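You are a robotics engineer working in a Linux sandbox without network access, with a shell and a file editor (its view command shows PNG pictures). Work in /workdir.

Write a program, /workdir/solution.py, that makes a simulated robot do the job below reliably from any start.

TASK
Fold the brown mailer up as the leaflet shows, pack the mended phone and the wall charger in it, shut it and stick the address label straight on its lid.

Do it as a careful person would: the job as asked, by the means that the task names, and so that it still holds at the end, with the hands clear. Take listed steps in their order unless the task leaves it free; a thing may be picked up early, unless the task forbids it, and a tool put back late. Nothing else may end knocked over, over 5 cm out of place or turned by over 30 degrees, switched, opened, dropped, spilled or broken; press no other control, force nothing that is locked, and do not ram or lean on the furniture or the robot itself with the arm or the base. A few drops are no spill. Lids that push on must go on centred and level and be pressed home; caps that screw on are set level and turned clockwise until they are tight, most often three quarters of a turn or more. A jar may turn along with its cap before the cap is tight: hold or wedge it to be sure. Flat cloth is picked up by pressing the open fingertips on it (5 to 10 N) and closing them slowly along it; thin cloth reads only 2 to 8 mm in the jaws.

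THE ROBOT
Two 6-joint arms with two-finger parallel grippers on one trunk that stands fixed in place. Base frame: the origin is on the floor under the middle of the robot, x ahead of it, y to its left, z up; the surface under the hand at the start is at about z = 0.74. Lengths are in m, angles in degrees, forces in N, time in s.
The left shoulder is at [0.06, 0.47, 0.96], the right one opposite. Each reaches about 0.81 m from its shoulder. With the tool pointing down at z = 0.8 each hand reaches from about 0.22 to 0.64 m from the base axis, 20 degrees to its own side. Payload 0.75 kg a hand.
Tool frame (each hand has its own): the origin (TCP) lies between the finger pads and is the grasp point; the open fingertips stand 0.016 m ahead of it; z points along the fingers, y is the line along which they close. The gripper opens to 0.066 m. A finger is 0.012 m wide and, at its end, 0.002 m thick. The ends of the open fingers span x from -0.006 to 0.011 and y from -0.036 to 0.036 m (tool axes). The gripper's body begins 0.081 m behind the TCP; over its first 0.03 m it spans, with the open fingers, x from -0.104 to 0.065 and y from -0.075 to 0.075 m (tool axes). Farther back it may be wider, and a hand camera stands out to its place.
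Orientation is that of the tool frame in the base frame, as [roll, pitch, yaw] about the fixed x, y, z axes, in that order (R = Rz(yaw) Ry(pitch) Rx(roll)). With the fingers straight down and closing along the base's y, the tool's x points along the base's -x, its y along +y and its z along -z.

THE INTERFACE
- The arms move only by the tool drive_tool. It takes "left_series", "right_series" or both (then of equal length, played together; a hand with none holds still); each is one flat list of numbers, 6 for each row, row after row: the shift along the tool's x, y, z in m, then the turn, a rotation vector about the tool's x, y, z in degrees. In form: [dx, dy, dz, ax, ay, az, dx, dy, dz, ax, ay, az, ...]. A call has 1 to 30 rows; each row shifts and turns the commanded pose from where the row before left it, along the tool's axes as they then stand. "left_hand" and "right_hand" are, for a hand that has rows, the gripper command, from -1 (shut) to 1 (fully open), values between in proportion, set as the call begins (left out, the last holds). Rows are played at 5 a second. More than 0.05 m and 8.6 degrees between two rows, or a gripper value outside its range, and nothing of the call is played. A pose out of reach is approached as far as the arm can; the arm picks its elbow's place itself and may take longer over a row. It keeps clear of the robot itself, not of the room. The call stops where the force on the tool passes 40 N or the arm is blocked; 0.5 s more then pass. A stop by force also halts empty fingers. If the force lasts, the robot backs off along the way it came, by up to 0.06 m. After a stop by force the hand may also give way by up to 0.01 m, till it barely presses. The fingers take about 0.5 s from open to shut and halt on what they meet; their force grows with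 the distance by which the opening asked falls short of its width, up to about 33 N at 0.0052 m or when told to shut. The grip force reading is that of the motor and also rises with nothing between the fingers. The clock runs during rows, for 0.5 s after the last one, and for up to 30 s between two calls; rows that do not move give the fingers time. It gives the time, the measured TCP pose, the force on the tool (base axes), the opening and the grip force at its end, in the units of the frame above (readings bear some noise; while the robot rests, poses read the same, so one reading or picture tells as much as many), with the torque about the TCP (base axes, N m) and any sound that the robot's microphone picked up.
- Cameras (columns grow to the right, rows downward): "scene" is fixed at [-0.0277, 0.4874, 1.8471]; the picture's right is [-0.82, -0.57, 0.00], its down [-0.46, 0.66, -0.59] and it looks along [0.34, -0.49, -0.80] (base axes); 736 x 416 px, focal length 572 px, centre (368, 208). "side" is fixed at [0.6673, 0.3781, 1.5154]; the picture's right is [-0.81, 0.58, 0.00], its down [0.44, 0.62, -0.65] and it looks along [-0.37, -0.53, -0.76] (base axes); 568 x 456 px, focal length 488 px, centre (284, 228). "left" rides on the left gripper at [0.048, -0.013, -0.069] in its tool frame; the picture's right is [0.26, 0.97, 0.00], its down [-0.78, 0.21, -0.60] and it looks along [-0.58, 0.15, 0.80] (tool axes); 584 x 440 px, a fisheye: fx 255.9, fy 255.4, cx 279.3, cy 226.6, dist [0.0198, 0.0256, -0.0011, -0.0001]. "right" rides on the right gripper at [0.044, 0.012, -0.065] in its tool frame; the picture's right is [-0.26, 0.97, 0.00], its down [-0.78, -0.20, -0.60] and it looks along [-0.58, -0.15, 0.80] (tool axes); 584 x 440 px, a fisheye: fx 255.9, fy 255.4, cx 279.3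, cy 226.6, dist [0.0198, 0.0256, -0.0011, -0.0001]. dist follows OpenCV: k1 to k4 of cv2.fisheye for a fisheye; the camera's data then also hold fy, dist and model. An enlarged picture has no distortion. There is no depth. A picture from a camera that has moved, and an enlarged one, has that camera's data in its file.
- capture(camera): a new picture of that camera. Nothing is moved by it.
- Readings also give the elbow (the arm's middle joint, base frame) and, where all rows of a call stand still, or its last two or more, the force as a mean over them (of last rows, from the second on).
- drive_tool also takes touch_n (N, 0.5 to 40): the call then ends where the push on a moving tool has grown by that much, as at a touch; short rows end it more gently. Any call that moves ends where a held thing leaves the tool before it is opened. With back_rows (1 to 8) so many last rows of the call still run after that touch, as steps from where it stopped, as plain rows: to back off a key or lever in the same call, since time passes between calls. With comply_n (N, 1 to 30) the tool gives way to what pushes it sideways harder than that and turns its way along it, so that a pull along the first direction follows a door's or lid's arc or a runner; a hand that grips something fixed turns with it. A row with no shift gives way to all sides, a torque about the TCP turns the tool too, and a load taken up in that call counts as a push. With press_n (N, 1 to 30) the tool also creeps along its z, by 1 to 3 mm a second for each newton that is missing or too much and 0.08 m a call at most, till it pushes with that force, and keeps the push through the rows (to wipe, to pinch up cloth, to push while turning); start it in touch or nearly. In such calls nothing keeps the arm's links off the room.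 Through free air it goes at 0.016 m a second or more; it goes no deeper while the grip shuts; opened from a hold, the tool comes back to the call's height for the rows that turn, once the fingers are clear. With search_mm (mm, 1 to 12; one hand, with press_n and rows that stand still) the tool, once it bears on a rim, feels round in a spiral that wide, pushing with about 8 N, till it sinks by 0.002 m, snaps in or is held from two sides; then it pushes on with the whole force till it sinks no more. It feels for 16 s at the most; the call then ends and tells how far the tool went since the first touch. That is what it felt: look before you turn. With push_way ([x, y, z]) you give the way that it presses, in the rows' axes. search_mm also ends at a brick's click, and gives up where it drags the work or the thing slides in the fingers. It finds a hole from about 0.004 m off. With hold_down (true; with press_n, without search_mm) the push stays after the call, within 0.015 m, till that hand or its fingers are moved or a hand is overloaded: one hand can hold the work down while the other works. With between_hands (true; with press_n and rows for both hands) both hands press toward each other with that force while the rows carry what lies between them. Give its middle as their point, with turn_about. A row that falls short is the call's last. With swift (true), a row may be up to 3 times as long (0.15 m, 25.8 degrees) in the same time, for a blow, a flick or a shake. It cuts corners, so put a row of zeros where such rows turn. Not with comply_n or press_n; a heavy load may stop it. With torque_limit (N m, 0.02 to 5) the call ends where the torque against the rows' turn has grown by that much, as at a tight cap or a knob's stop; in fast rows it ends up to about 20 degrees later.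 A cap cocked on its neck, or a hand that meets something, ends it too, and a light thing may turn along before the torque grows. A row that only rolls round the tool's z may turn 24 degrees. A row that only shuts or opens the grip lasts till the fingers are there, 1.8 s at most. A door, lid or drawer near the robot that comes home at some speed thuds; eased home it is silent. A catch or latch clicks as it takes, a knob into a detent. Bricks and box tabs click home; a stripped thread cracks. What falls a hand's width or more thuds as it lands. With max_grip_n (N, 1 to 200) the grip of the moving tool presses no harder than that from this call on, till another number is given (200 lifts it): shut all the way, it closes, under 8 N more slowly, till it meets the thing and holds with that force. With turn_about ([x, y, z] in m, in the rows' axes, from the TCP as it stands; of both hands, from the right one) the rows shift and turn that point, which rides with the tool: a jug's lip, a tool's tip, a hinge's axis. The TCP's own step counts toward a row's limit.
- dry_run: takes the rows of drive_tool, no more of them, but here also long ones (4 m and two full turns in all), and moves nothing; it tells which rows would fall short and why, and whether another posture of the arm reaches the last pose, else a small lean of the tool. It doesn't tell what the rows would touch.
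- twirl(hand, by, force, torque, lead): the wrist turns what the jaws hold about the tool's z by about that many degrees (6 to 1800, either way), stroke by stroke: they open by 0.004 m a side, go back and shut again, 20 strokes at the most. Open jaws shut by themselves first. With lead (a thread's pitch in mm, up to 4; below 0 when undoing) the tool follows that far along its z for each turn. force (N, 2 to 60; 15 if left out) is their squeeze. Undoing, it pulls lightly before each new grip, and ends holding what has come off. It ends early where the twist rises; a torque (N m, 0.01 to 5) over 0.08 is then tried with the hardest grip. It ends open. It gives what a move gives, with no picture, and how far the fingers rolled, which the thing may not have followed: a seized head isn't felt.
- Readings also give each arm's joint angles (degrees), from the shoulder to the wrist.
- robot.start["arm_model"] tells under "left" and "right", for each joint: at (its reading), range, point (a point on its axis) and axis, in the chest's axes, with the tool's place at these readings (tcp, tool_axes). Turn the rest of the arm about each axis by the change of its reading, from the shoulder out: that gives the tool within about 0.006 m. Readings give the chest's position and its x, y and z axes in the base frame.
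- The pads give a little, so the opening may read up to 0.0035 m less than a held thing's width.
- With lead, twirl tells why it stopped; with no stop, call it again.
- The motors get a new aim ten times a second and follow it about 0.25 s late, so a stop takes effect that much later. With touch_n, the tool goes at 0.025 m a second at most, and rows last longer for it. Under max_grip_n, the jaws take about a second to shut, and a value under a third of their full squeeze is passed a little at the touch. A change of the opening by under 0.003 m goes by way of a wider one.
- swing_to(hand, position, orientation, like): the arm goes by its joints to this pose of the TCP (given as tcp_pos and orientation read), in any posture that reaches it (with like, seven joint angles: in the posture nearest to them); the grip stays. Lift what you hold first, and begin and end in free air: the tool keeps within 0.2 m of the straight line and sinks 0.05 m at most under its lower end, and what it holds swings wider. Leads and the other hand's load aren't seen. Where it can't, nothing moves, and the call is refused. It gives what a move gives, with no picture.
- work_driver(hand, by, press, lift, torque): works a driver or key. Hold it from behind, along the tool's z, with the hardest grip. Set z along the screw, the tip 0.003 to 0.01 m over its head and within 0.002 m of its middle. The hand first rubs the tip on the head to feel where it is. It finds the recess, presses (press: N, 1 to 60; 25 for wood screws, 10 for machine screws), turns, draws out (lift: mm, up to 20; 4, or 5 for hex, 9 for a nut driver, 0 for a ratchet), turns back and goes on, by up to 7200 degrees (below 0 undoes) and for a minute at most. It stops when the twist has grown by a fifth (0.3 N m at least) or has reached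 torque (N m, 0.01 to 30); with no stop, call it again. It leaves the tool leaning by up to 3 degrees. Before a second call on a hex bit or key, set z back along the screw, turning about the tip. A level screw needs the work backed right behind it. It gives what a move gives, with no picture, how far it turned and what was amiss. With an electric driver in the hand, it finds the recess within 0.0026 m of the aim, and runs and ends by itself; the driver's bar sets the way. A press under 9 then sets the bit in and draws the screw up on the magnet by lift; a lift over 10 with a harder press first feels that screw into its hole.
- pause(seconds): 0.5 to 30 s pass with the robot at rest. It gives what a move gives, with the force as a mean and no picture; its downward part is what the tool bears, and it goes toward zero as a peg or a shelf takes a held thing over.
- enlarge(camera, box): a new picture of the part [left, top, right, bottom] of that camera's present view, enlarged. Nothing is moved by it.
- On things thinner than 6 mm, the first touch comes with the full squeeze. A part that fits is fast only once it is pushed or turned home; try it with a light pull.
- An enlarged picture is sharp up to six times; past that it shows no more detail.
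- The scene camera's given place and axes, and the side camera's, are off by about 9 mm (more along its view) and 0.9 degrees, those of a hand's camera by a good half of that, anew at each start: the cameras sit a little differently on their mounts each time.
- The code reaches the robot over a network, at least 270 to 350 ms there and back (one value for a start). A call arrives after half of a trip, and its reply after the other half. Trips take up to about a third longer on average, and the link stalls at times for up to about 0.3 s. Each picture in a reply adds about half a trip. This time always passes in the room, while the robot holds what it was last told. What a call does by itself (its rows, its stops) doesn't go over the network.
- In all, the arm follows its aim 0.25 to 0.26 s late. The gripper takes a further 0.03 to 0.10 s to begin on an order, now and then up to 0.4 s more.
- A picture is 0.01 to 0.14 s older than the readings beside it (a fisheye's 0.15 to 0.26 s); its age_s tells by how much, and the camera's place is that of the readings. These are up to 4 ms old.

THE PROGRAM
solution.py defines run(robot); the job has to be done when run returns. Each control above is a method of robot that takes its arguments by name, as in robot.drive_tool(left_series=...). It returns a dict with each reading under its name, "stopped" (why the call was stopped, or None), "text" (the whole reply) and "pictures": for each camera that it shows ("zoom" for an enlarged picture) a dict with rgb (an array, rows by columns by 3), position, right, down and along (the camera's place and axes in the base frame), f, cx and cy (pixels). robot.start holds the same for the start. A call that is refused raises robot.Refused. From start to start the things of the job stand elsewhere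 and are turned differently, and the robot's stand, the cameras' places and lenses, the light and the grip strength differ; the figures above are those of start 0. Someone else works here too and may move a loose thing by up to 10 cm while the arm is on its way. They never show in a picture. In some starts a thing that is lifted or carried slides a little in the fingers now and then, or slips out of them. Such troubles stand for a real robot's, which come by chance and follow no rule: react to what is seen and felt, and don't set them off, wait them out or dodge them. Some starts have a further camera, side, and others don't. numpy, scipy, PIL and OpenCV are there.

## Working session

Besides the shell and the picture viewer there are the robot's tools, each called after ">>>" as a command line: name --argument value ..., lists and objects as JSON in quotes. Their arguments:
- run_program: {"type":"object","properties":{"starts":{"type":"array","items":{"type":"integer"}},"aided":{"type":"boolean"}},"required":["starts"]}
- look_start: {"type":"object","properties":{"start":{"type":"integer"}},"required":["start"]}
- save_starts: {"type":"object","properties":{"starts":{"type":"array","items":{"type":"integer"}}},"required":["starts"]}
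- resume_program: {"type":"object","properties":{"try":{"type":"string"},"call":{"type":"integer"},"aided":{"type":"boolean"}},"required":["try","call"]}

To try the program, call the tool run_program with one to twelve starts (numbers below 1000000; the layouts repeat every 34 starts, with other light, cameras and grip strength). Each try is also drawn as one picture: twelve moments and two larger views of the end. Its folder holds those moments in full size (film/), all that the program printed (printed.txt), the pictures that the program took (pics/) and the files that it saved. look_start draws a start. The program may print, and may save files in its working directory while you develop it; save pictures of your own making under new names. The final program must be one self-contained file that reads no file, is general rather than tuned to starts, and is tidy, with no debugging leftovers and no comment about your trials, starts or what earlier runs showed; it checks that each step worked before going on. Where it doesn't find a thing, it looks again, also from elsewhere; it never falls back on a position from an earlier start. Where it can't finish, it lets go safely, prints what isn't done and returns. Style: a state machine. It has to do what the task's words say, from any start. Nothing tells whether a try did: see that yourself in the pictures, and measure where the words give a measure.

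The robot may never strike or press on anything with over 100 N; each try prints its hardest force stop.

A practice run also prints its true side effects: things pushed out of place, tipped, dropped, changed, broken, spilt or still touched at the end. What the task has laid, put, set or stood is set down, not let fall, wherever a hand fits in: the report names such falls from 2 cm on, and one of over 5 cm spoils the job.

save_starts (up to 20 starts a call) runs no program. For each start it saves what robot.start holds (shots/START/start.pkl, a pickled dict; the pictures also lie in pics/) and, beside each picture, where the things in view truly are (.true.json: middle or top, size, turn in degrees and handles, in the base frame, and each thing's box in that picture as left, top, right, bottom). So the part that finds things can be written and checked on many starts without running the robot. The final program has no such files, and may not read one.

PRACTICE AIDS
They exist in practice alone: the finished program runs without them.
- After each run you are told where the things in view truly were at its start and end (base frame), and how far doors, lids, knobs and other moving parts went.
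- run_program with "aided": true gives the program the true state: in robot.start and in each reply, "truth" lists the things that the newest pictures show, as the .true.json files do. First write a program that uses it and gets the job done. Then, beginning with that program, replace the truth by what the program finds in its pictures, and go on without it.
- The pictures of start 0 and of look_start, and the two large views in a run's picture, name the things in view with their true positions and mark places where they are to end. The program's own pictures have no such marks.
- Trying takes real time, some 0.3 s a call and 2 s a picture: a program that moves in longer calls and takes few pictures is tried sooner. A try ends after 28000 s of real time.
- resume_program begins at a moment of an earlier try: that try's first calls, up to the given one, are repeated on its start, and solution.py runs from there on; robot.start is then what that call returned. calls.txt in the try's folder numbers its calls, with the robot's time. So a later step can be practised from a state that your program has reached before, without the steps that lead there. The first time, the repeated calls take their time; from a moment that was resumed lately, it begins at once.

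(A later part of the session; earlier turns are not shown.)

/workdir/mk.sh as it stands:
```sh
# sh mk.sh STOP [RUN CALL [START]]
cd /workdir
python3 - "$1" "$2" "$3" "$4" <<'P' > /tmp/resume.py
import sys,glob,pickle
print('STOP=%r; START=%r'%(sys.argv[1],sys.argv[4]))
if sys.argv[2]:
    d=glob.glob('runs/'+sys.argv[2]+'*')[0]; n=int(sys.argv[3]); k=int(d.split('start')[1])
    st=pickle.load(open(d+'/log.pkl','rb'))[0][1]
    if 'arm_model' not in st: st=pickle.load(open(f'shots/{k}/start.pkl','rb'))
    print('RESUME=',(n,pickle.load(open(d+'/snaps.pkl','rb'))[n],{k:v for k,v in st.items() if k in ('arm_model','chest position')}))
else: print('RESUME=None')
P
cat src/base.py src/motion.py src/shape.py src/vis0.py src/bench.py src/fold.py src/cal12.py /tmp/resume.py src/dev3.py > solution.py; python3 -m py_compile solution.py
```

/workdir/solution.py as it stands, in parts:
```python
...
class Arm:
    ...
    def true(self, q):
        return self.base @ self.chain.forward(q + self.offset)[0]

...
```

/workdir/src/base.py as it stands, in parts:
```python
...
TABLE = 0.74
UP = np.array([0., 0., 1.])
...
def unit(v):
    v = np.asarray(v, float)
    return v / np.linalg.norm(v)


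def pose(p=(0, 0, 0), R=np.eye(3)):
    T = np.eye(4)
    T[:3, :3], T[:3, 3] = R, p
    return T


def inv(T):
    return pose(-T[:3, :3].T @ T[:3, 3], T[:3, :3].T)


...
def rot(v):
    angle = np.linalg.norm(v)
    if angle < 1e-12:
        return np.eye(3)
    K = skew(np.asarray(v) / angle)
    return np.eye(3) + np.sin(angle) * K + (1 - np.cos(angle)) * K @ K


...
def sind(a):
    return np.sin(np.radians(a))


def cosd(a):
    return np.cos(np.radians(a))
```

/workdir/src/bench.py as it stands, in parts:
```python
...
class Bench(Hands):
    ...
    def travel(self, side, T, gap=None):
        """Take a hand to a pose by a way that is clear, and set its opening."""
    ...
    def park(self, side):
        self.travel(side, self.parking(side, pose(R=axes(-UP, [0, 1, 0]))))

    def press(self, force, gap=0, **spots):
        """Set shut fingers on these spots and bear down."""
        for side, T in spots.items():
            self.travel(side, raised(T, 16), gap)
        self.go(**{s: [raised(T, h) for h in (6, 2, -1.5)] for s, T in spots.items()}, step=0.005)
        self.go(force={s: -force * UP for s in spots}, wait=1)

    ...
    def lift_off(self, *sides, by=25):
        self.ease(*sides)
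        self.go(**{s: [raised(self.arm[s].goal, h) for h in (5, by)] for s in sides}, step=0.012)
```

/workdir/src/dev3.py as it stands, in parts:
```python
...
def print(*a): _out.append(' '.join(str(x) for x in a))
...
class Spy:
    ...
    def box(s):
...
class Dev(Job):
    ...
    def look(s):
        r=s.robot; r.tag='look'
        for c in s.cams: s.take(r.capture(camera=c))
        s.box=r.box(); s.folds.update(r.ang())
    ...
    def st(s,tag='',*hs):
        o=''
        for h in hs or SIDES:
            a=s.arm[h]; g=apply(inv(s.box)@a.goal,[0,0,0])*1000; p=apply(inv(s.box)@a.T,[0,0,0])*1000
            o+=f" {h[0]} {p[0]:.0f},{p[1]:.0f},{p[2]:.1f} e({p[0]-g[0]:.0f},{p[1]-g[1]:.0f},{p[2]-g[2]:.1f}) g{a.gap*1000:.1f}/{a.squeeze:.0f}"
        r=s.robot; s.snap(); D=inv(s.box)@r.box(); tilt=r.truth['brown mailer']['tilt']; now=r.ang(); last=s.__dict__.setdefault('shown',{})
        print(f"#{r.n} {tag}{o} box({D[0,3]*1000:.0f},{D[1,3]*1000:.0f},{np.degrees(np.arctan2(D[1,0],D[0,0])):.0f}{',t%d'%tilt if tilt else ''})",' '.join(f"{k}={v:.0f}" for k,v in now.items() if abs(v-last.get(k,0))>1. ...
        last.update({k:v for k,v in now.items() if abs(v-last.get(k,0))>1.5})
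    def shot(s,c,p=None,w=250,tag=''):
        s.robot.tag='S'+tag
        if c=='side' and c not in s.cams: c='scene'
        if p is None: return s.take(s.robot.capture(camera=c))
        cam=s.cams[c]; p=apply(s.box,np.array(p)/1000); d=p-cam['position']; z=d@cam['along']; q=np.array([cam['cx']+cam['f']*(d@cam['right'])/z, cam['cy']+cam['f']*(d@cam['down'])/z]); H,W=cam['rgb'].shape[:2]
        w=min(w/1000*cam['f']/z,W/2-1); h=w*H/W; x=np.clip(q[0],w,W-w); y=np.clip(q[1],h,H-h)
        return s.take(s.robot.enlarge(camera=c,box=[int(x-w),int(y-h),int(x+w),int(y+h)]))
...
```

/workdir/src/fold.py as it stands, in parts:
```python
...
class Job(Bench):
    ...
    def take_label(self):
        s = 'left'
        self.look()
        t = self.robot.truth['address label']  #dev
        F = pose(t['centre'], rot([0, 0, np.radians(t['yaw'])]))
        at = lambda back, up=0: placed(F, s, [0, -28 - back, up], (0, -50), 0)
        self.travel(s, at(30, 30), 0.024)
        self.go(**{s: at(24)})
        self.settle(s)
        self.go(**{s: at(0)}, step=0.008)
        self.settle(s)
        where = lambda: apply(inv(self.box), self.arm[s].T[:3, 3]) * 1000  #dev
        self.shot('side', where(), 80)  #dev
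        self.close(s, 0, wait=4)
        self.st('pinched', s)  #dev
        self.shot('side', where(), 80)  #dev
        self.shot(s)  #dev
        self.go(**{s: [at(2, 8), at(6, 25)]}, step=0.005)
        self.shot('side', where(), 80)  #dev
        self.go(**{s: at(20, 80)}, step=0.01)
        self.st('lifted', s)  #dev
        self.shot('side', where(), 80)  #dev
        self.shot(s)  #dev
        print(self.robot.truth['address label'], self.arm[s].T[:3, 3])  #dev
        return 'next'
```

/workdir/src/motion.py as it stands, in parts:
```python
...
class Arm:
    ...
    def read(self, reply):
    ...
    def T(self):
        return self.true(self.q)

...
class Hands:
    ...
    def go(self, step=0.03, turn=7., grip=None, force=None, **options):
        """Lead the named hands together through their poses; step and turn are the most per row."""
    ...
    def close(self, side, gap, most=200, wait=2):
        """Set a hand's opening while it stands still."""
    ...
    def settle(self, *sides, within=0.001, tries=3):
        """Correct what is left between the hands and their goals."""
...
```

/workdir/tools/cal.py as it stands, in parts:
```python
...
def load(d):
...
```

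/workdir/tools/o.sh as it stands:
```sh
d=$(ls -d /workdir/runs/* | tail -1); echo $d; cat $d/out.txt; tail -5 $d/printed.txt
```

```bash
cd /workdir; sh tools/o.sh; python3 tools/mont.py - : 3 500
```

```text
/workdir/runs/069_start12
== #528 shut
#534 steadied l -88,-0,60.1 e(-2,-0,-3.3) g59.8/0 box(0,0,-0) 
#540 astride 28 68 g54 r 23,-5,139.3 e(1,1,2.8) g59.7/2 box(2,-3,-2) lid=26 tuck=73
#542 astride 35 82 g53 r 23,-10,124.9 e(2,0,2.7) g54.2/1 box(2,-3,-2) lid=33 tuck=87
#544 astride 42 96 g52 r 22,-13,110.4 e(1,-1,1.9) g51.9/1 box(1,-4,-3) lid=41 tuck=98
#546 astride 49 108 g50 r 21,-12,99.3 e(1,-1,2.5) g48.4/3 box(2,-3,-3) lid=46 tuck=111
#548 astride 57 116 g48 r 21,-14,87.4 e(2,-2,1.4) g48.5/2 box(2,-3,-3) lid=54 tuck=117
#550 astride 66 114 g49 r 21,-16,79.9 e(2,-1,3.4) g52.0/3 box(1,-4,-2) lid=58 tuck=120
#552 astride 74 108 g49 r 21,-21,71.8 e(2,-1,0.7) g49.9/3 box(1,-4,-2) lid=68 tuck=117
#554 astride 80 102 g47 r 21,-21,71.3 e(2,1,3.2) g49.5/5 box(1,-4,-2) lid=70
#556 released r 22,-25,72.4 e(2,7,2.5) g65.9/1 box(2,-3,-2) tuck=100
#558 pressed r 24,-29,59.4 e(4,4,-2.3) g65.9/1 box(2,-3,-2) lid=91 tuck=89
#561 squared r 24,-27,62.5 e(5,-1,4.9) g49.2/1 box(0,-1,-1) front=91 lid=92
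#568 free r 219,-37,170.0 e(2,4,0.0) g66.3/0 box(0,0,0) back=89 front=89
== #569 shut
== #571 label
#581 shifted r 2,49,60.5 e(2,5,0.8) g60.0/0 box(0,0,-0) 
== #584 take_label
#596 pinched l -191,161,79.0 e(1,-2,4.0) g2.2/33 box(0,0,-0) 
#601 lifted l -182,146,155.6 e(-1,1,0.6) g0.0/33 box(0,0,-0) 
{'name': 'address label', 'centre': [0.495, 0.174, 0.877], 'size': [0.052, 0.074, 0.0], 'yaw': -55.0, 'tilt': 43, 'foot_top_z': [0.851, 0.902]} [0.476  0.1612 0.8956]
== #603 next {'outerL': 90, 'topL': 90, 'bearL': 89, 'innerL': 90, 'fearL': 89, 'wingL': 91, 'back': 90, 'front': 89, 'innerR': 90, 'topR': 90, 'outerR': 90, 'fearR': 89, 'bearR': 89, 'lid': 92, 'wingR': 96, 'tuck': 88}
7
```

View /workdir/view/a.png

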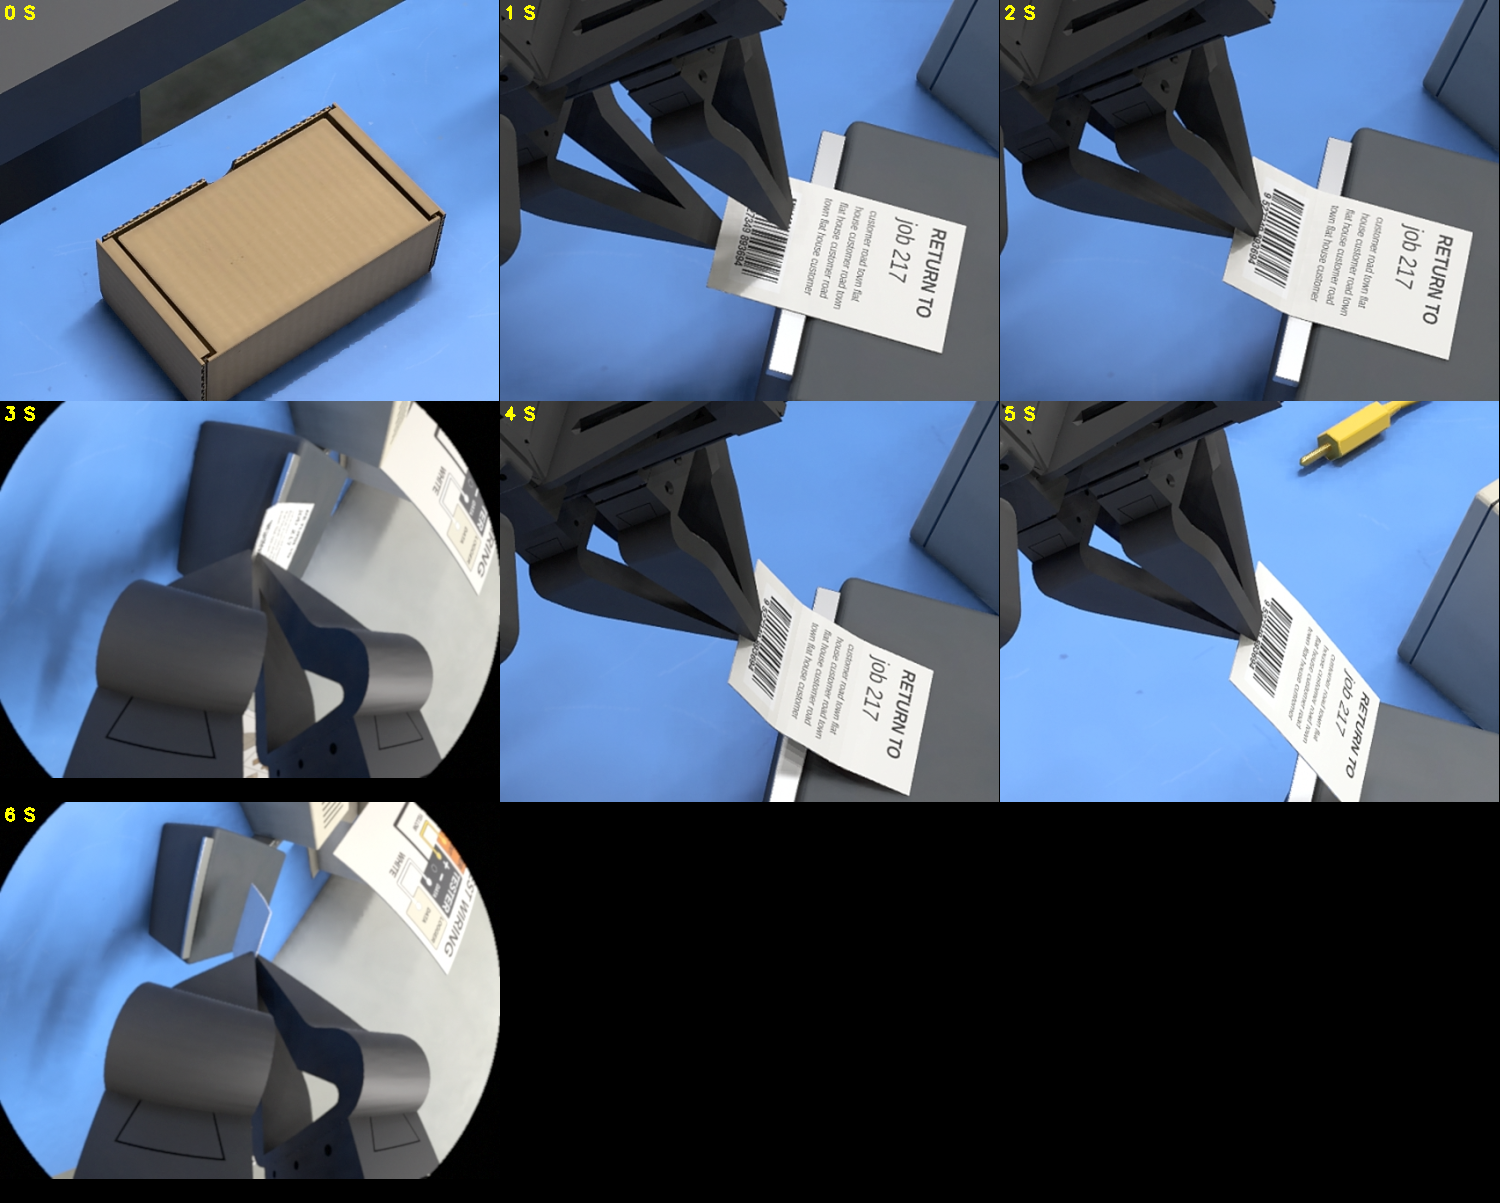

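```bash
cd /workdir
python3 - <<'E'
s=open('src/fold.py').read()
s=s.replace("""self.arm[s].T[:3, 3])  #dev
        return 'next'
""","""self.arm[s].T[:3, 3])  #dev
        return 'put_label'

    def put_label(self):
        s, o = 'left', 'right'
        self.look()
        self.press(6, gap=0.06, **{o: self.at(o, [0, 0, 61], (0, 0), 180, low=True)})
        grasp = inv(self.box) @ self.arm[o].T
        target = pose([.38, -.02, TABLE], rot([0, 0, np.radians(-92)]))
        self.go(force={o: 6 * (0.4 * unit(target[:3, 3] - self.box[:3, 3]) - UP)})
        self.go(**{o: target @ grasp}, step=0.01)
        self.lift_off(o)
        self.look()
        self.st('moved')  #dev
        self.travel(o, self.at(o, [90, 25, 110], (30, 10), 180), 0)
        at = lambda a, up=0, back=0: self.at(s, [-14, 37 - 66 * cosd(a) - back, 61 + 66 * sind(a) + up], (0, -50), 0)
        self.travel(s, at(43, 30))
        self.go(**{s: at(43, 8)}, step=0.01)
        self.settle(s)
        self.st('over', s)  #dev
        self.shot('side', [14, 0, 70], 90)  #dev
        self.go(**{s: [at(43), at(35), at(27)]}, step=0.005)
        self.shot('side', [14, 0, 70], 90)  #dev
        self.go(**{s: [at(20), at(14), at(8, 0, -1)]}, step=0.005)
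        self.st('laid', s)  #dev
        self.shot('side', [14, 0, 70], 90)  #dev
        print(self.robot.truth['address label'])  #dev
        top = lambda v, z, u=14: self.at(o, [u, v, z], (30, 10), 180, low=True)
        self.go(**{o: [top(25, 80), top(25, 66)]})
        self.go(**{o: top(25, 60)}, step=0.003)
        self.go(force={o: -5 * UP}, wait=1)
        self.st('pressed')  #dev
        self.close(s, 0.008)
        self.shot('side', [14, 0, 70], 90)  #dev
        self.go(**{s: at(8, 0, 20)}, step=0.004, sliding=True)
        self.st('withdrawn')  #dev
        self.shot('side', [14, 0, 70], 90)  #dev
        self.go(**{s: at(8, 50, 30)}, sliding=True)
        self.park(s)
        self.lift_off(o)
        self.park(o)
        self.look()
        self.st('free')  #dev
        self.shot('side', [14, 0, 70], 90)  #dev
        print(self.robot.truth['address label'], self.box[:3, 3], self.robot.truth['brown mailer'])  #dev
        return 'next'
""")
open('src/fold.py','w').write(s)
E
sh mk.sh next 069 603 put_label
```

```text
(no output)
```

>>> resume_program --try "runs/069_start12" --call 603 --aided true

```text
start 12: the program ran to its end; ended at 834 s after 37 calls; force stops 0; side effects: none; picture: runs/070_start12/film.png
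truly, at the start (base frame, m): brown mailer middle [0.332, -0.066, 0.741], turned -85.0 degrees; mended phone middle [0.288, -0.341, 0.748], turned -37.0 degrees; brown mailer inside top [0.336, -0.066, 0.743], turned -85.0 degrees; wall charger middle [0.555, -0.262, 0.749], turned -54.0 degrees; address label middle [0.515, 0.187, 0.815], turned -56.0 degrees; brown mailer left outer wall middle [0.321, 0.051, 0.741], turned to -0.0 degrees (shut 90.0, open 0.0); brown mailer left wall top middle [0.318, 0.084, 0.741], turned to -0.0 degrees (shut 90.0, open 0.0); brown mailer left back ear middle [0.401, 0.048, 0.741], turned to 0.0 degrees (shut 90.0, open 0.0); brown mailer left inner wall middle [0.315, 0.116, 0.741], turned to -0.0 degrees (shut 90.0, open 0.0); brown mailer left front ear middle [0.243, 0.034, 0.741], turned to -0.0 degrees (shut 90.0, open 0.0); brown mailer left lid wing middle [0.483, 0.046, 0.741], turned to 0.0 degrees (shut 90.0, open 0.0); brown mailer back wall middle [0.412, -0.059, 0.741], turned to -0.0 degrees (shut 90.0, open 0.0); brown mailer front wall middle [0.251, -0.073, 0.741], turned to 0.0 degrees (shut 90.0, open 0.0); brown mailer right inner wall middle [0.348, -0.248, 0.741], turned to -0.0 degrees (shut 90.0, open 0.0); brown mailer right wall top middle [0.345, -0.217, 0.741], turned to -0.0 degrees (shut 90.0, open 0.0); brown mailer right outer wall middle [0.342, -0.184, 0.741], turned to -0.0 degrees (shut 90.0, open 0.0)
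truly, at the end (base frame, m): address label middle [0.395, -0.041, 0.8], turned -92.0 degrees; black plug middle [0.261, 0.322, 0.746], turned 180.0 degrees; brown mailer right wall top middle [0.391, -0.112, 0.801], turned to 89.6 degrees (shut 90.0, open 0.0); white plug middle [0.316, 0.357, 0.744], turned 180.0 degrees; brown mailer right outer wall middle [0.391, -0.116, 0.771], turned to 89.5 degrees (shut 90.0, open 0.0); brown mailer right lid wing middle [0.393, -0.102, 0.777], turned to 96.4 degrees (shut 90.0, open 0.0); yellow plug middle [0.361, 0.384, 0.746], turned 180.0 degrees; brown mailer left wall top middle [0.399, 0.058, 0.801], turned to 89.5 degrees (shut 90.0, open 0.0); brown mailer left outer wall middle [0.4, 0.061, 0.771], turned to 89.5 degrees (shut 90.0, open 0.0); brown mailer left inner wall middle [0.399, 0.054, 0.772], turned to 89.8 degrees (shut 90.0, open 0.0); brown mailer left lid wing middle [0.401, 0.049, 0.777], turned to 90.7 degrees (shut 90.0, open 0.0); brown mailer lid middle [0.396, -0.027, 0.798], turned to 92.2 degrees (shut 90.0, open 0.0); brown mailer front wall middle [0.343, -0.025, 0.771], turned to 89.2 degrees (shut 90.0, open 0.0); brown mailer tuck flap middle [0.347, -0.025, 0.77], turned to 87.3 degrees (shut 90.0, open 0.0); boot logger middle [0.515, 0.369, 0.788], turned -90.0 degrees; label feeder middle [0.552, 0.213, 0.777], turned -55.0 degrees
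truly, parts that move: brown mailer left outer wall turns from 90 (shut) to 0 (open) degrees: -0 at the start, -0 to 89.5 on the way, 89.5 at the end; brown mailer left wall top turns from 90 (shut) to 0 (open) degrees: -0 at the start, -0 to 89.6 on the way, 89.5 at the end; brown mailer left back ear turns from 90 (shut) to 0 (open) degrees: 0 at the start, 0 to 89.5 on the way, 89.4 at the end; brown mailer left inner wall turns from 90 (shut) to 0 (open) degrees: -0 at the start, -0 to 89.8 on the way, 89.8 at the end; brown mailer left front ear turns from 90 (shut) to 0 (open) degrees: -0 at the start, -0 to 89.4 on the way, 89.4 at the end; brown mailer left lid wing turns from 90 (shut) to 0 (open) degrees: 0 at the start, 0 to 90.7 on the way, 90.7 at the end; brown mailer back wall turns from 90 (shut) to 0 (open) degrees: -0 at the start, -0 to 90.5 on the way, 90.5 at the end; brown mailer front wall turns from 90 (shut) to 0 (open) degrees: 0 at the start, 0 to 89.2 on the way, 89.2 at the end
```

```bash
cd /workdir; sh tools/o.sh; python3 tools/mont.py - : 3 500
```

```text
/workdir/runs/070_start12
== #603 put_label
#614 moved l -190,70,160.5 e(2,1,5.5) g0.0/33 r 1,11,89.7 e(-0,7,6.0) g60.1/0 box(0,0,0) tuck=87
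#620 over l 14,-11,115.6 e(-0,1,1.6) g0.0/33 box(0,0,0) 
#624 laid l 14,-26,70.2 e(-0,1,0.1) g0.0/33 box(-0,-1,0) 
{'name': 'address label', 'centre': [0.398, -0.042, 0.808], 'size': [0.052, 0.074, 0.0], 'yaw': -92.0, 'tilt': 5, 'foot_top_z': [0.8, 0.816]}
#628 pressed l 13,-27,69.4 e(-1,1,-0.7) g0.0/34 r 16,28,63.3 e(2,3,0.6) g0.0/26 box(-1,-1,0) 
#631 withdrawn l 13,-47,71.8 e(-1,1,1.6) g7.9/0 r 16,27,63.2 e(2,2,0.4) g0.0/26 box(-1,-2,-0) 
#639 free l -262,-119,168.9 e(-1,0,-1.1) g7.9/0 r 218,-91,169.8 e(0,3,-0.2) g0.0/26 box(0,0,-0) 
{'name': 'address label', 'centre': [0.395, -0.041, 0.8], 'size': [0.052, 0.074, 0.0], 'yaw': -92.0, 'tilt': 3, 'foot_top_z': [0.798, 0.802]} [ 0.3953 -0.027   0.74  ] {'name': 'brown mailer', 'centre': [0.395, -0.027, 0.741], 'size': [0.176, 0.103, 0.003], 'yaw': -93.0, 'tilt': 0, 'foot_top_z': [0.74, 0.743]}
== #640 next {'outerL': 90, 'topL': 90, 'bearL': 89, 'innerL': 90, 'fearL': 89, 'wingL': 91, 'back': 90, 'front': 89, 'innerR': 90, 'topR': 90, 'outerR': 90, 'fearR': 89, 'bearR': 89, 'lid': 92, 'wingR': 96, 'tuck': 87}
6
```

View /workdir/view/a.png

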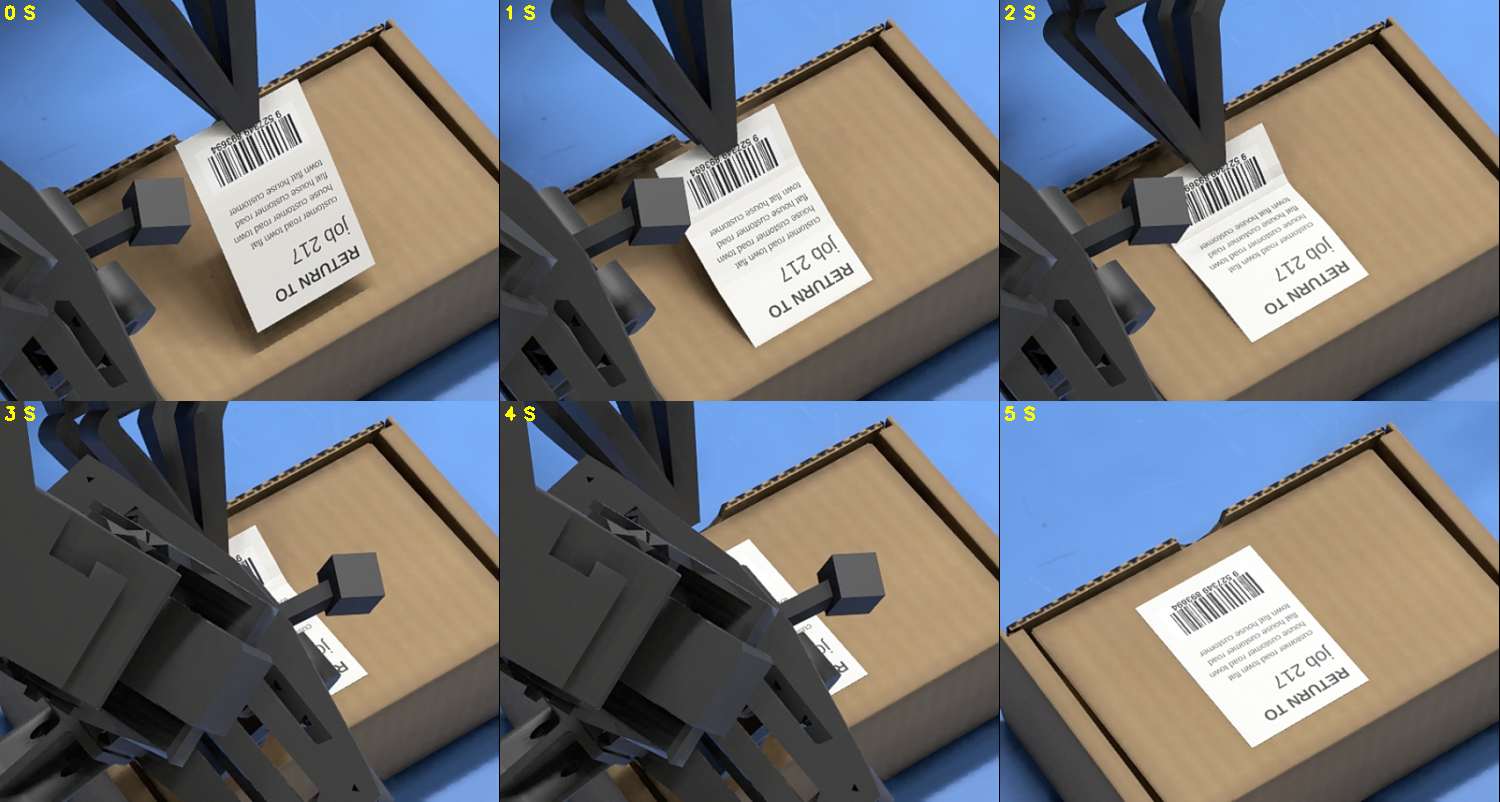

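```bash
cd /workdir; cp -r src src_ctx6
cat tools/cal.py tools/fitcal.py; cat runs/007*/solution.py 2>/dev/null | tail -40; ls exp runs/007*
python3 - <<'E'
import json,glob,collections,numpy as np,pickle
c=collections.defaultdict(list)
for k in range(34):
    d={}
    for f in glob.glob(f'shots/{k}/pics/*.true.json'):
        for t in json.load(open(f))['things']: d[t['name']]=t
    for n,t in d.items():
        if 'mailer ' not in n: c[n].append([*t.get('centre',t.get('top')),*t.get('size',[0,0,0])])
np.set_printoptions(precision=3,suppress=True,linewidth=170)
for n,v in c.items(): v=np.array(v); print(n,len(v),v.min(0),v.max(0))
P=np.array([[*pickle.load(open(f'shots/{k}/start.pkl','rb'))['pictures']['scene']['position']] for k in range(34)]); print(P.T)
E
```

```text
import sys; sys.path.insert(0,'/workdir/tools'); from mont import *
for f in ('dev0','kin0','vis0'): exec(open(f'/workdir/src/{f}.py').read().split('import builtins')[0])
def boxpose(truth):
    A=[];Bp=[]
    for t in truth:
        n=t['name'].replace('brown mailer','').strip(); s=-1 if 'left' in n else 1; n=n.replace('left ','').replace('right ','')
        c={'':(0,0),'back ear':(107.5,79.6),'front ear':(107.5,-79.6),'outer wall':(118,0),'wall top':(150.8,0),'inner wall':(182.8,0),'lid wing':(98.4,160.6),'back wall':(0,81),'front wall':(0,-80.8),'lid':(0,160.5)}.get(n)
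        if c: A.append((s*c[0]/1000,c[1]/1000)); Bp.append(t['centre'][:2])
    A=np.array(A)@[1,1j];Bp=np.array(Bp)@[1,1j]; a=np.angle(np.sum((Bp-Bp.mean())*np.conj(A-A.mean()))); t=Bp.mean()-A.mean()*np.exp(1j*a)
    return pose([t.real,t.imag,.74],rot([0,0,a]))
rd=lambda r,h: pose(r[h+'_tcp_pos'],Rot.from_euler('xyz',r[h+'_orientation'],degrees=True).as_matrix())
def load(d):
    log=pickle.load(open(d+'/log.pkl','rb')); st=log[0][1]; out={'left':[],'right':[]}
    ch={h:Chain(st['arm_model'][h],np.array(st['chest position'])) for h in SIDES}; B=boxpose(st['truth'])
    for e in log[1:]:
        r=e[1]
        if len(r['truth'])>9: B=boxpose(r['truth'])
        if len(e)>2: last=r; C=e[2]
        for h,p in r['pictures'].items():
            pic=Picture(p); T0=inv(B)@pic.T; T,info=fit_camera(pic,coarse_turn(pic,T0,{}),{},reaches=(14,10,7,5,3,3),sig=(.02,.1))
            q=np.radians(last[h+'_joint angles'])[JOINTS]; q1,_=ch[h].ik(rd(last,h),q); qc,_=ch[h].ik(C,q)
            out[h].append(dict(tag=e[0],T=B@T,Tr=pic.T,tool=rd(last,h),q=q1,qc=qc,C=C,W=np.r_[last[h+'_force'],last[h+'_torque']],info=info,pic=pic,B=B,gap=last[h+'_finger_gap']))
    return ch,out
exec(open('/workdir/tools/cal.py').read())
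from scipy.optimize import least_squares
ch,out=pickle.load(open(sys.argv[1],'rb'))
def gravity(c,q):
    T,J,P=c.fk(q); A=J[3:].T
    ms=[(0.8,(P[1]+P[2])/2,1),(0.32+.4,(P[2]+P[4])/2,2),(0.6,T[:3,3]-0.11*T[:3,2]-0.02*T[:3,0],5)]
    return np.array([sum(A[j]@np.cross(p-P[j],[0,0,-9.81*m]) for m,p,k in ms if k>=j) for j in range(6)])
for h in SIDES:
    D=[o for o in out[h] if o['tag']==h]; X0=inv(D[0]['tool'])@D[0]['Tr']
    for o in D: o['g']=gravity(ch[h],o['q'])
    def res(x,mode,raw=False):
        r=[]
        for o in D:
            q=o['q']+x[:6]
            if 'g' in mode: q=q+x[12:18]*o['g']
            if 'b' in mode: q=q+x[18:24]*np.tanh(o['g']/np.array([1,.3,.3,.05,.05,.02]))
            if 'd' in mode: q=q+x[24:30]*np.tanh((o['q']-o['qc'])/.002)
            if 's' in mode: q=q+x[36:42]*(o['q']-D[0]['q'])
            T=ch[h].fk(q)[0]@X0@pose(x[6:9],rot(x[9:12]))
            if 'B' in mode: T=pose(x[30:33],rot(x[33:36]))@T
            E=inv(o['T'])@T; tip=apply(inv(X0),np.array([[0,0,.016]]))[0]
            r.append(np.r_[(apply(T,tip)-apply(o['T'],tip))*1000,np.degrees(rotv(E[:3,:3]))*3])
        r=np.array(r)
        return r if raw else np.r_[r.ravel(),x*3]
    for mode in ('','g','b','d','s','B','gbd','gbdB','gbdBs'):
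        s=least_squares(res,np.zeros(42),args=(mode,),loss='soft_l1'); r=res(s.x,mode,True); x=s.x
        print(h,mode,'rms',r.std(0).round(2),'off',np.degrees(x[:6]).round(2),'cam',(x[6:9]*1000).round(1),np.degrees(x[9:12]).round(2))
        if mode=='gbdB': print('    g',np.degrees(x[12:18]).round(2),'b',np.degrees(x[18:24]).round(2),'d',np.degrees(x[24:30]).round(2),'B',x[30:36]*1000)
    def __init__(s,m,chest):
        s.q0=np.radians(m['at'])[JOINTS]; s.lim=np.radians(m['range'])[JOINTS]
        s.pt=np.array(m['point'])[JOINTS]+chest; s.ax=np.array([unit(m['axis'][j]) for j in JOINTS])
        u,_,v=np.linalg.svd(np.array(m['tool_axes']).T); s.T0=pose(np.array(m['tcp'])+chest,u@v)
        s.K=[skew(a) for a in s.ax]; s.K2=[k@k for k in s.K]
    def fk(s,q):
        R=np.eye(3); t=np.zeros(3); A=np.zeros((6,3)); P=np.zeros((6,3))
        for i in range(6):
            A[i]=R@s.ax[i]; P[i]=R@s.pt[i]+t; d=q[i]-s.q0[i]
            R=R@(np.eye(3)+np.sin(d)*s.K[i]+(1-np.cos(d))*s.K2[i]); t=P[i]-R@s.pt[i]
        T=pose(t,R)@s.T0
        return T,np.vstack([np.cross(A,T[:3,3]-P).T,A.T]),P
    def ik(s,T,q,n=40):
        q=q.copy()
        for _ in range(n):
            F,J,_p=s.fk(q); e=np.r_[T[:3,3]-F[:3,3],rotv(T[:3,:3]@F[:3,:3].T)]
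            if np.abs(e).max()<1e-5: break
            d=np.linalg.solve(J.T@J+1e-5*np.eye(6),J.T@e); q=np.clip(q+d/max(1,np.abs(d).max()/0.3),s.lim[:,0],s.lim[:,1])
        return q,np.linalg.norm(e[:3])+0.1*np.linalg.norm(e[3:])
def main(g,robot):
    B=g.box(); rng=np.random.default_rng(1); st=robot.start
    ch={h:Chain(st['arm_model'][h],np.array(st['chest position'])) for h in SIDES}
    for h,s in (('left',-1),('right',1)):
        o='right' if h=='left' else 'left'
        g.move(**{o:pose([0.33,s*0.36,1.05],axes([0,0,-1],[0,1,0]))},step=.045)
        n=0
        while n<26:
            z=[-s*rng.uniform(-.2,1.0),rng.uniform(-.5,.6),-1]; a=rng.uniform(-1.6,1.6)
            T=tipped(B,[s*rng.uniform(-60,180),rng.uniform(-60,170),rng.uniform(70,170)],z,[-np.cos(a),np.sin(a),0])
            q=np.radians(g.last[h+'_joint angles'])[JOINTS]; ok=True; A=g.cmd[h]; w=rotv(A[:3,:3].T@T[:3,:3])
            for f in np.linspace(.1,1,10):
                q,e=ch[h].ik(pose(A[:3,3]+f*(T[:3,3]-A[:3,3]),A[:3,:3]@rot(w*f)),q); ok&=e<1e-3 and q[4]>.3 and q[2]>.3
            if not ok: continue
            n+=1
            g.move(**{h:T,h+'_hand':[1,1,0,-1][n%4]},step=.045,turn=8.5,settle=1); g.log[-1]+=(g.cmd[h].copy(),)
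            g.cap(h,h)
        g.move(**{h:tipped(B,[s*20,0,80],[-s*.5,0,-1],[-1,0,0]),h+'_hand':-1})
        for zz in (20,10,0,-5,-10,-15,-20,-10,0,10,40):
            g.move(**{h:tipped(B,[s*20,0,zz],[-s*.5,0,-1],[-1,0,0])},settle=2); g.log[-1]+=(g.cmd[h].copy(),); g.cap(h,h+' press')
        g.move(**{h:tipped(B,[s*20,0,180],[-s*.5,0,-1],[-1,0,0])})
exp:
e1.py
e10.py
e11.py
e2.py
e3.py
e4.py
e5.py
e6.py
e7.py
e8.py
e9.py
f1.py
f2.py
f3.py
f4.py

runs/007_start12:
calls.txt
film
film.png
log.pkl
out.txt
pics
printed.txt
solution.py
brown mailer 34 [ 0.228 -0.154  0.741  0.176  0.103  0.003] [0.375 0.116 0.741 0.176 0.103 0.003]
mended phone 34 [ 0.229 -0.434  0.748  0.112  0.049  0.016] [ 0.556 -0.165  0.748  0.112  0.049  0.016]
wall charger 34 [ 0.268 -0.336  0.749  0.069  0.035  0.018] [ 0.607 -0.084  0.749  0.069  0.035  0.018]
address label 34 [0.344 0.151 0.815 0.052 0.074 0.   ] [0.603 0.394 0.815 0.052 0.074 0.   ]
label feeder 8 [0.422 0.152 0.777 0.12  0.118 0.075] [0.508 0.342 0.777 0.12  0.118 0.075]
[[-0.028  0.657  0.721  0.715  0.691  0.11   0.623  0.203 -0.086 -0.369 -0.024  0.111  0.184  0.206  0.11   0.681  0.244  0.087  0.244  0.707  0.155  0.36   0.066
   0.231  0.22   0.154 -0.101  0.711  0.618  0.134  0.568  0.209 -0.132  0.26 ]
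 [ 0.487  0.295  0.394  1.376 -0.34   0.919  0.681  0.595 -0.427 -0.795 -0.746  0.759 -0.717 -0.67   0.724 -0.651 -0.725  0.854  0.555 -0.551 -0.789  0.638  0.938
   0.575  0.726 -0.66   1.187 -0.479  0.417  0.64  -0.695  0.58  -0.479  0.66 ]
 [ 1.847  1.592  1.481  1.804  1.589  1.561  1.334  1.452  1.532  2.166  1.353  1.355  1.474  1.338  1.345  1.323  1.374  1.689  1.491  1.465  1.397  1.515  1.474
   1.399  1.852  1.341  2.055  1.601  1.533  1.449  1.389  1.466  1.817  1.396]]
```

```bash
cd /workdir; python3 - <<'E'
import pickle,numpy as np,cv2
ims=[]
for k in (1,3,4,9,10,13,15,19,21,26,27,32):
    p=pickle.load(open(f'shots/{k}/start.pkl','rb'))['pictures']['scene']; im=cv2.resize(p['rgb'],(520,294),interpolation=cv2.INTER_AREA); cv2.putText(im,f"{k} {p['rgb'].shape[1]}x{p['rgb'].shape[0]} f{p['f']:.0f}",(3,14),0,.5,(255,255,0),1); ims.append(im)
cv2.imwrite('view/a.png',np.vstack([np.hstack(ims[i:i+3]) for i in range(0,12,3)])[...,::-1])
np.set_printoptions(precision=2,suppress=True,linewidth=170)
S=[pickle.load(open(f'shots/{k}/start.pkl','rb')) for k in range(34)]
print(np.array([s['pictures']['side']['position'] for s in S]).T); print(np.array([s['chest position'] for s in S]).std(0), np.array([[s['pictures'][c]['f'] for c in ('scene','side','left')] for s in S]).T.round())
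print([k for k in S[0]['pictures']['left']])
E
```

```text
[[ 0.67 -0.44 -0.18 -1.06  0.19  0.81  0.16  0.56  0.69  0.64  0.68 -0.2   0.77  0.16  0.24 -0.23  0.09 -0.16  0.53 -0.36  0.35  0.06  0.67  0.53 -0.28  0.7   0.09
   0.06 -0.05  0.59  0.21  0.52  0.72  0.64]
 [ 0.38  1.37 -0.65  1.23  0.58  0.33  1.15 -0.67 -0.47  0.76  0.6  -0.41 -0.4   0.73 -0.72  1.    0.91  1.5  -0.65  0.83  0.55 -0.34  0.57  0.88 -0.51  0.66  0.73
   0.33  0.4  -0.64 -0.19  1.17 -0.32 -0.62]
 [ 1.52  2.2   1.84  2.08  1.59  1.53  1.15  1.45  1.56  1.71  1.35  1.35  1.59  1.34  1.34  1.96  1.52  2.27  1.49  2.11  1.4   1.57  1.3   2.14  2.18  1.34  1.48
   1.6   1.53  1.45  1.79  1.96  1.5   1.55]]
[0. 0. 0.] [[572. 495. 480. 572. 396. 572. 543. 498. 453. 572. 572. 572. 497. 572. 572. 448. 572. 572. 491. 408. 438. 444. 572. 456. 572. 572. 572. 402. 419. 492. 438. 498. 572.
  562.]
 [488. 626. 626. 626. 502. 450. 626. 472. 456. 626. 546. 613. 457. 626. 500. 626. 626. 626. 452. 626. 552. 435. 558. 626. 626. 514. 522. 564. 475. 440. 343. 626. 469.
  432.]
 [256. 256. 256. 256. 256. 256. 256. 256. 256. 256. 256. 256. 256. 256. 256. 256. 256. 256. 256. 256. 256. 256. 256. 256. 256. 256. 256. 256. 256. 256. 256. 256. 256.
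  256.]]
['position', 'right', 'down', 'along', 'f', 'cx', 'cy', 'fy', 'dist', 'model', 'age_s', 'rgb']
```

View /workdir/view/a.png

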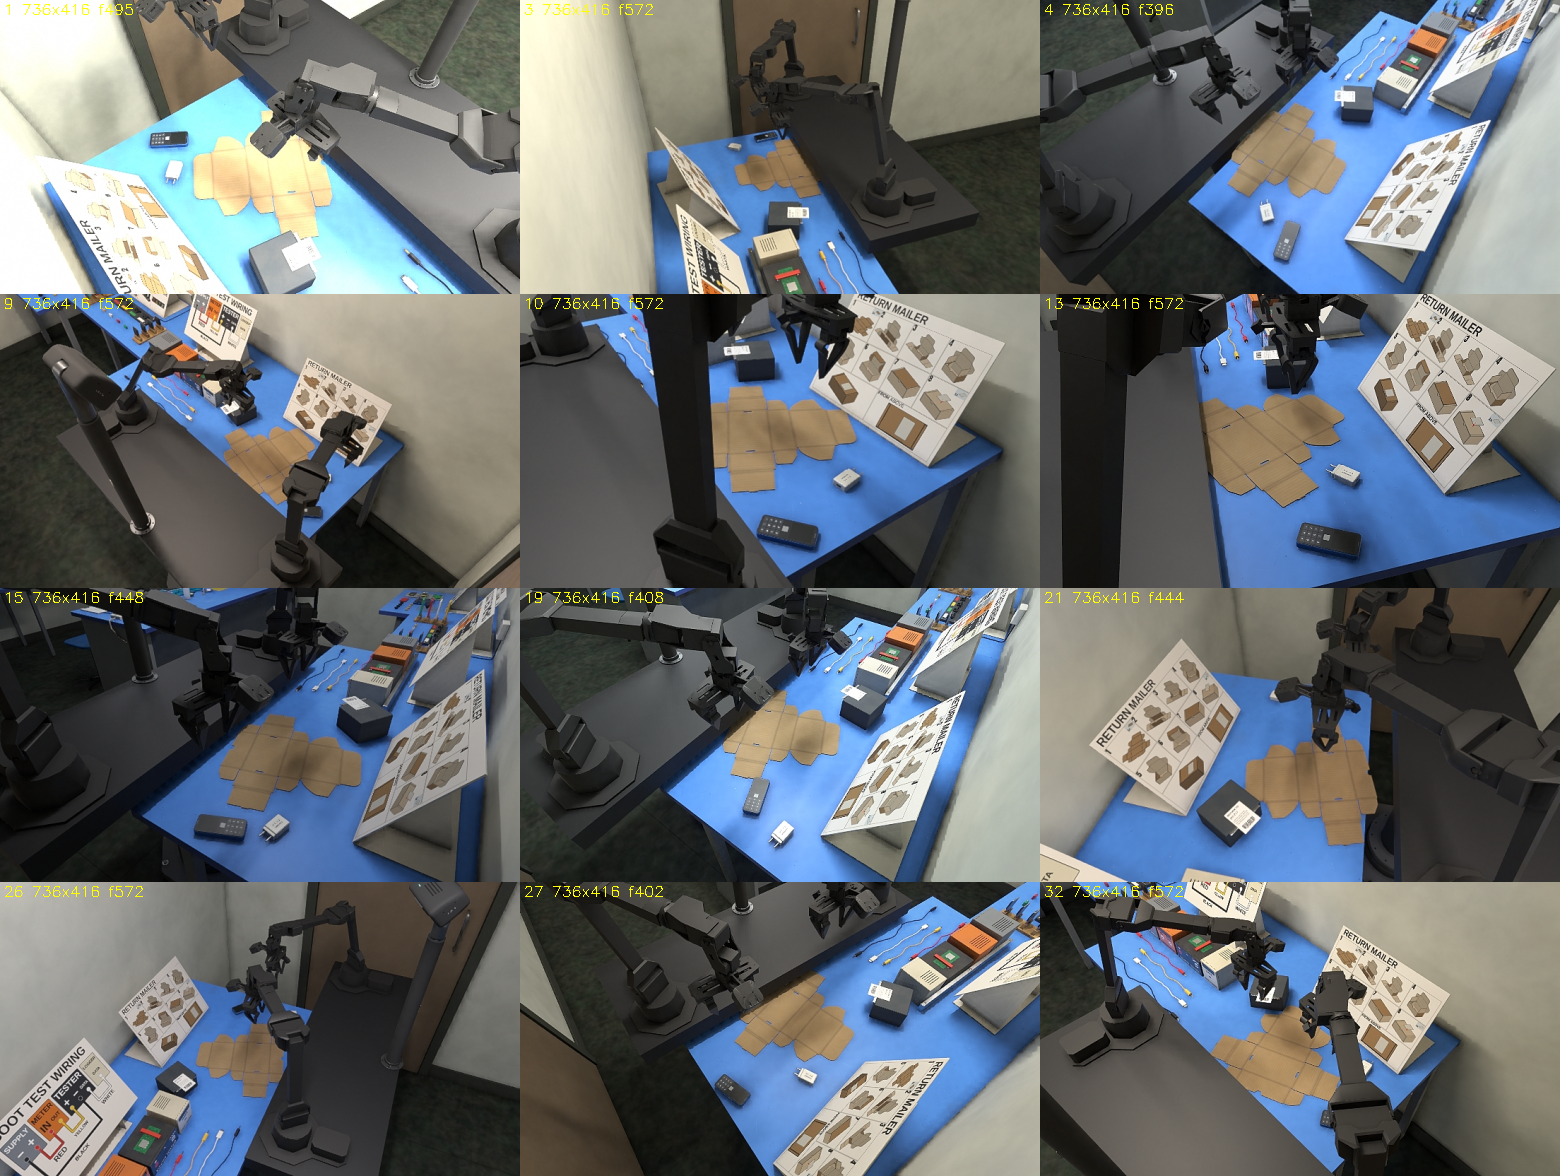

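```bash
cd /workdir; python3 - <<'E'
import pickle,numpy as np,cv2
C={10:(905,430),13:(1430,440),15:(385,800),19:(845,815),21:(1222,722),27:(870,1088),32:(1382,1043),1:(150,215),4:(1372,222),9:(315,428)}
order=(1,3,4,9,10,13,15,19,21,26,27,32); ims=[]
for k,(x,y) in C.items():
    i=order.index(k); x=(x-520*(i%3))*736/520; y=(y-294*(i//3))*416/294
    p=pickle.load(open(f'shots/{k}/start.pkl','rb'))['pictures']['scene']['rgb']
    im=cv2.resize(cv2.getRectSubPix(p,(100,100),(x,y)),(300,300),interpolation=cv2.INTER_CUBIC); cv2.putText(im,str(k),(3,14),0,.5,(255,0,0),1); ims.append(im)
cv2.imwrite('view/a.png',np.vstack([np.hstack(ims[i:i+5]) for i in range(0,10,5)])[...,::-1])
E
```

```text
(no output)
```

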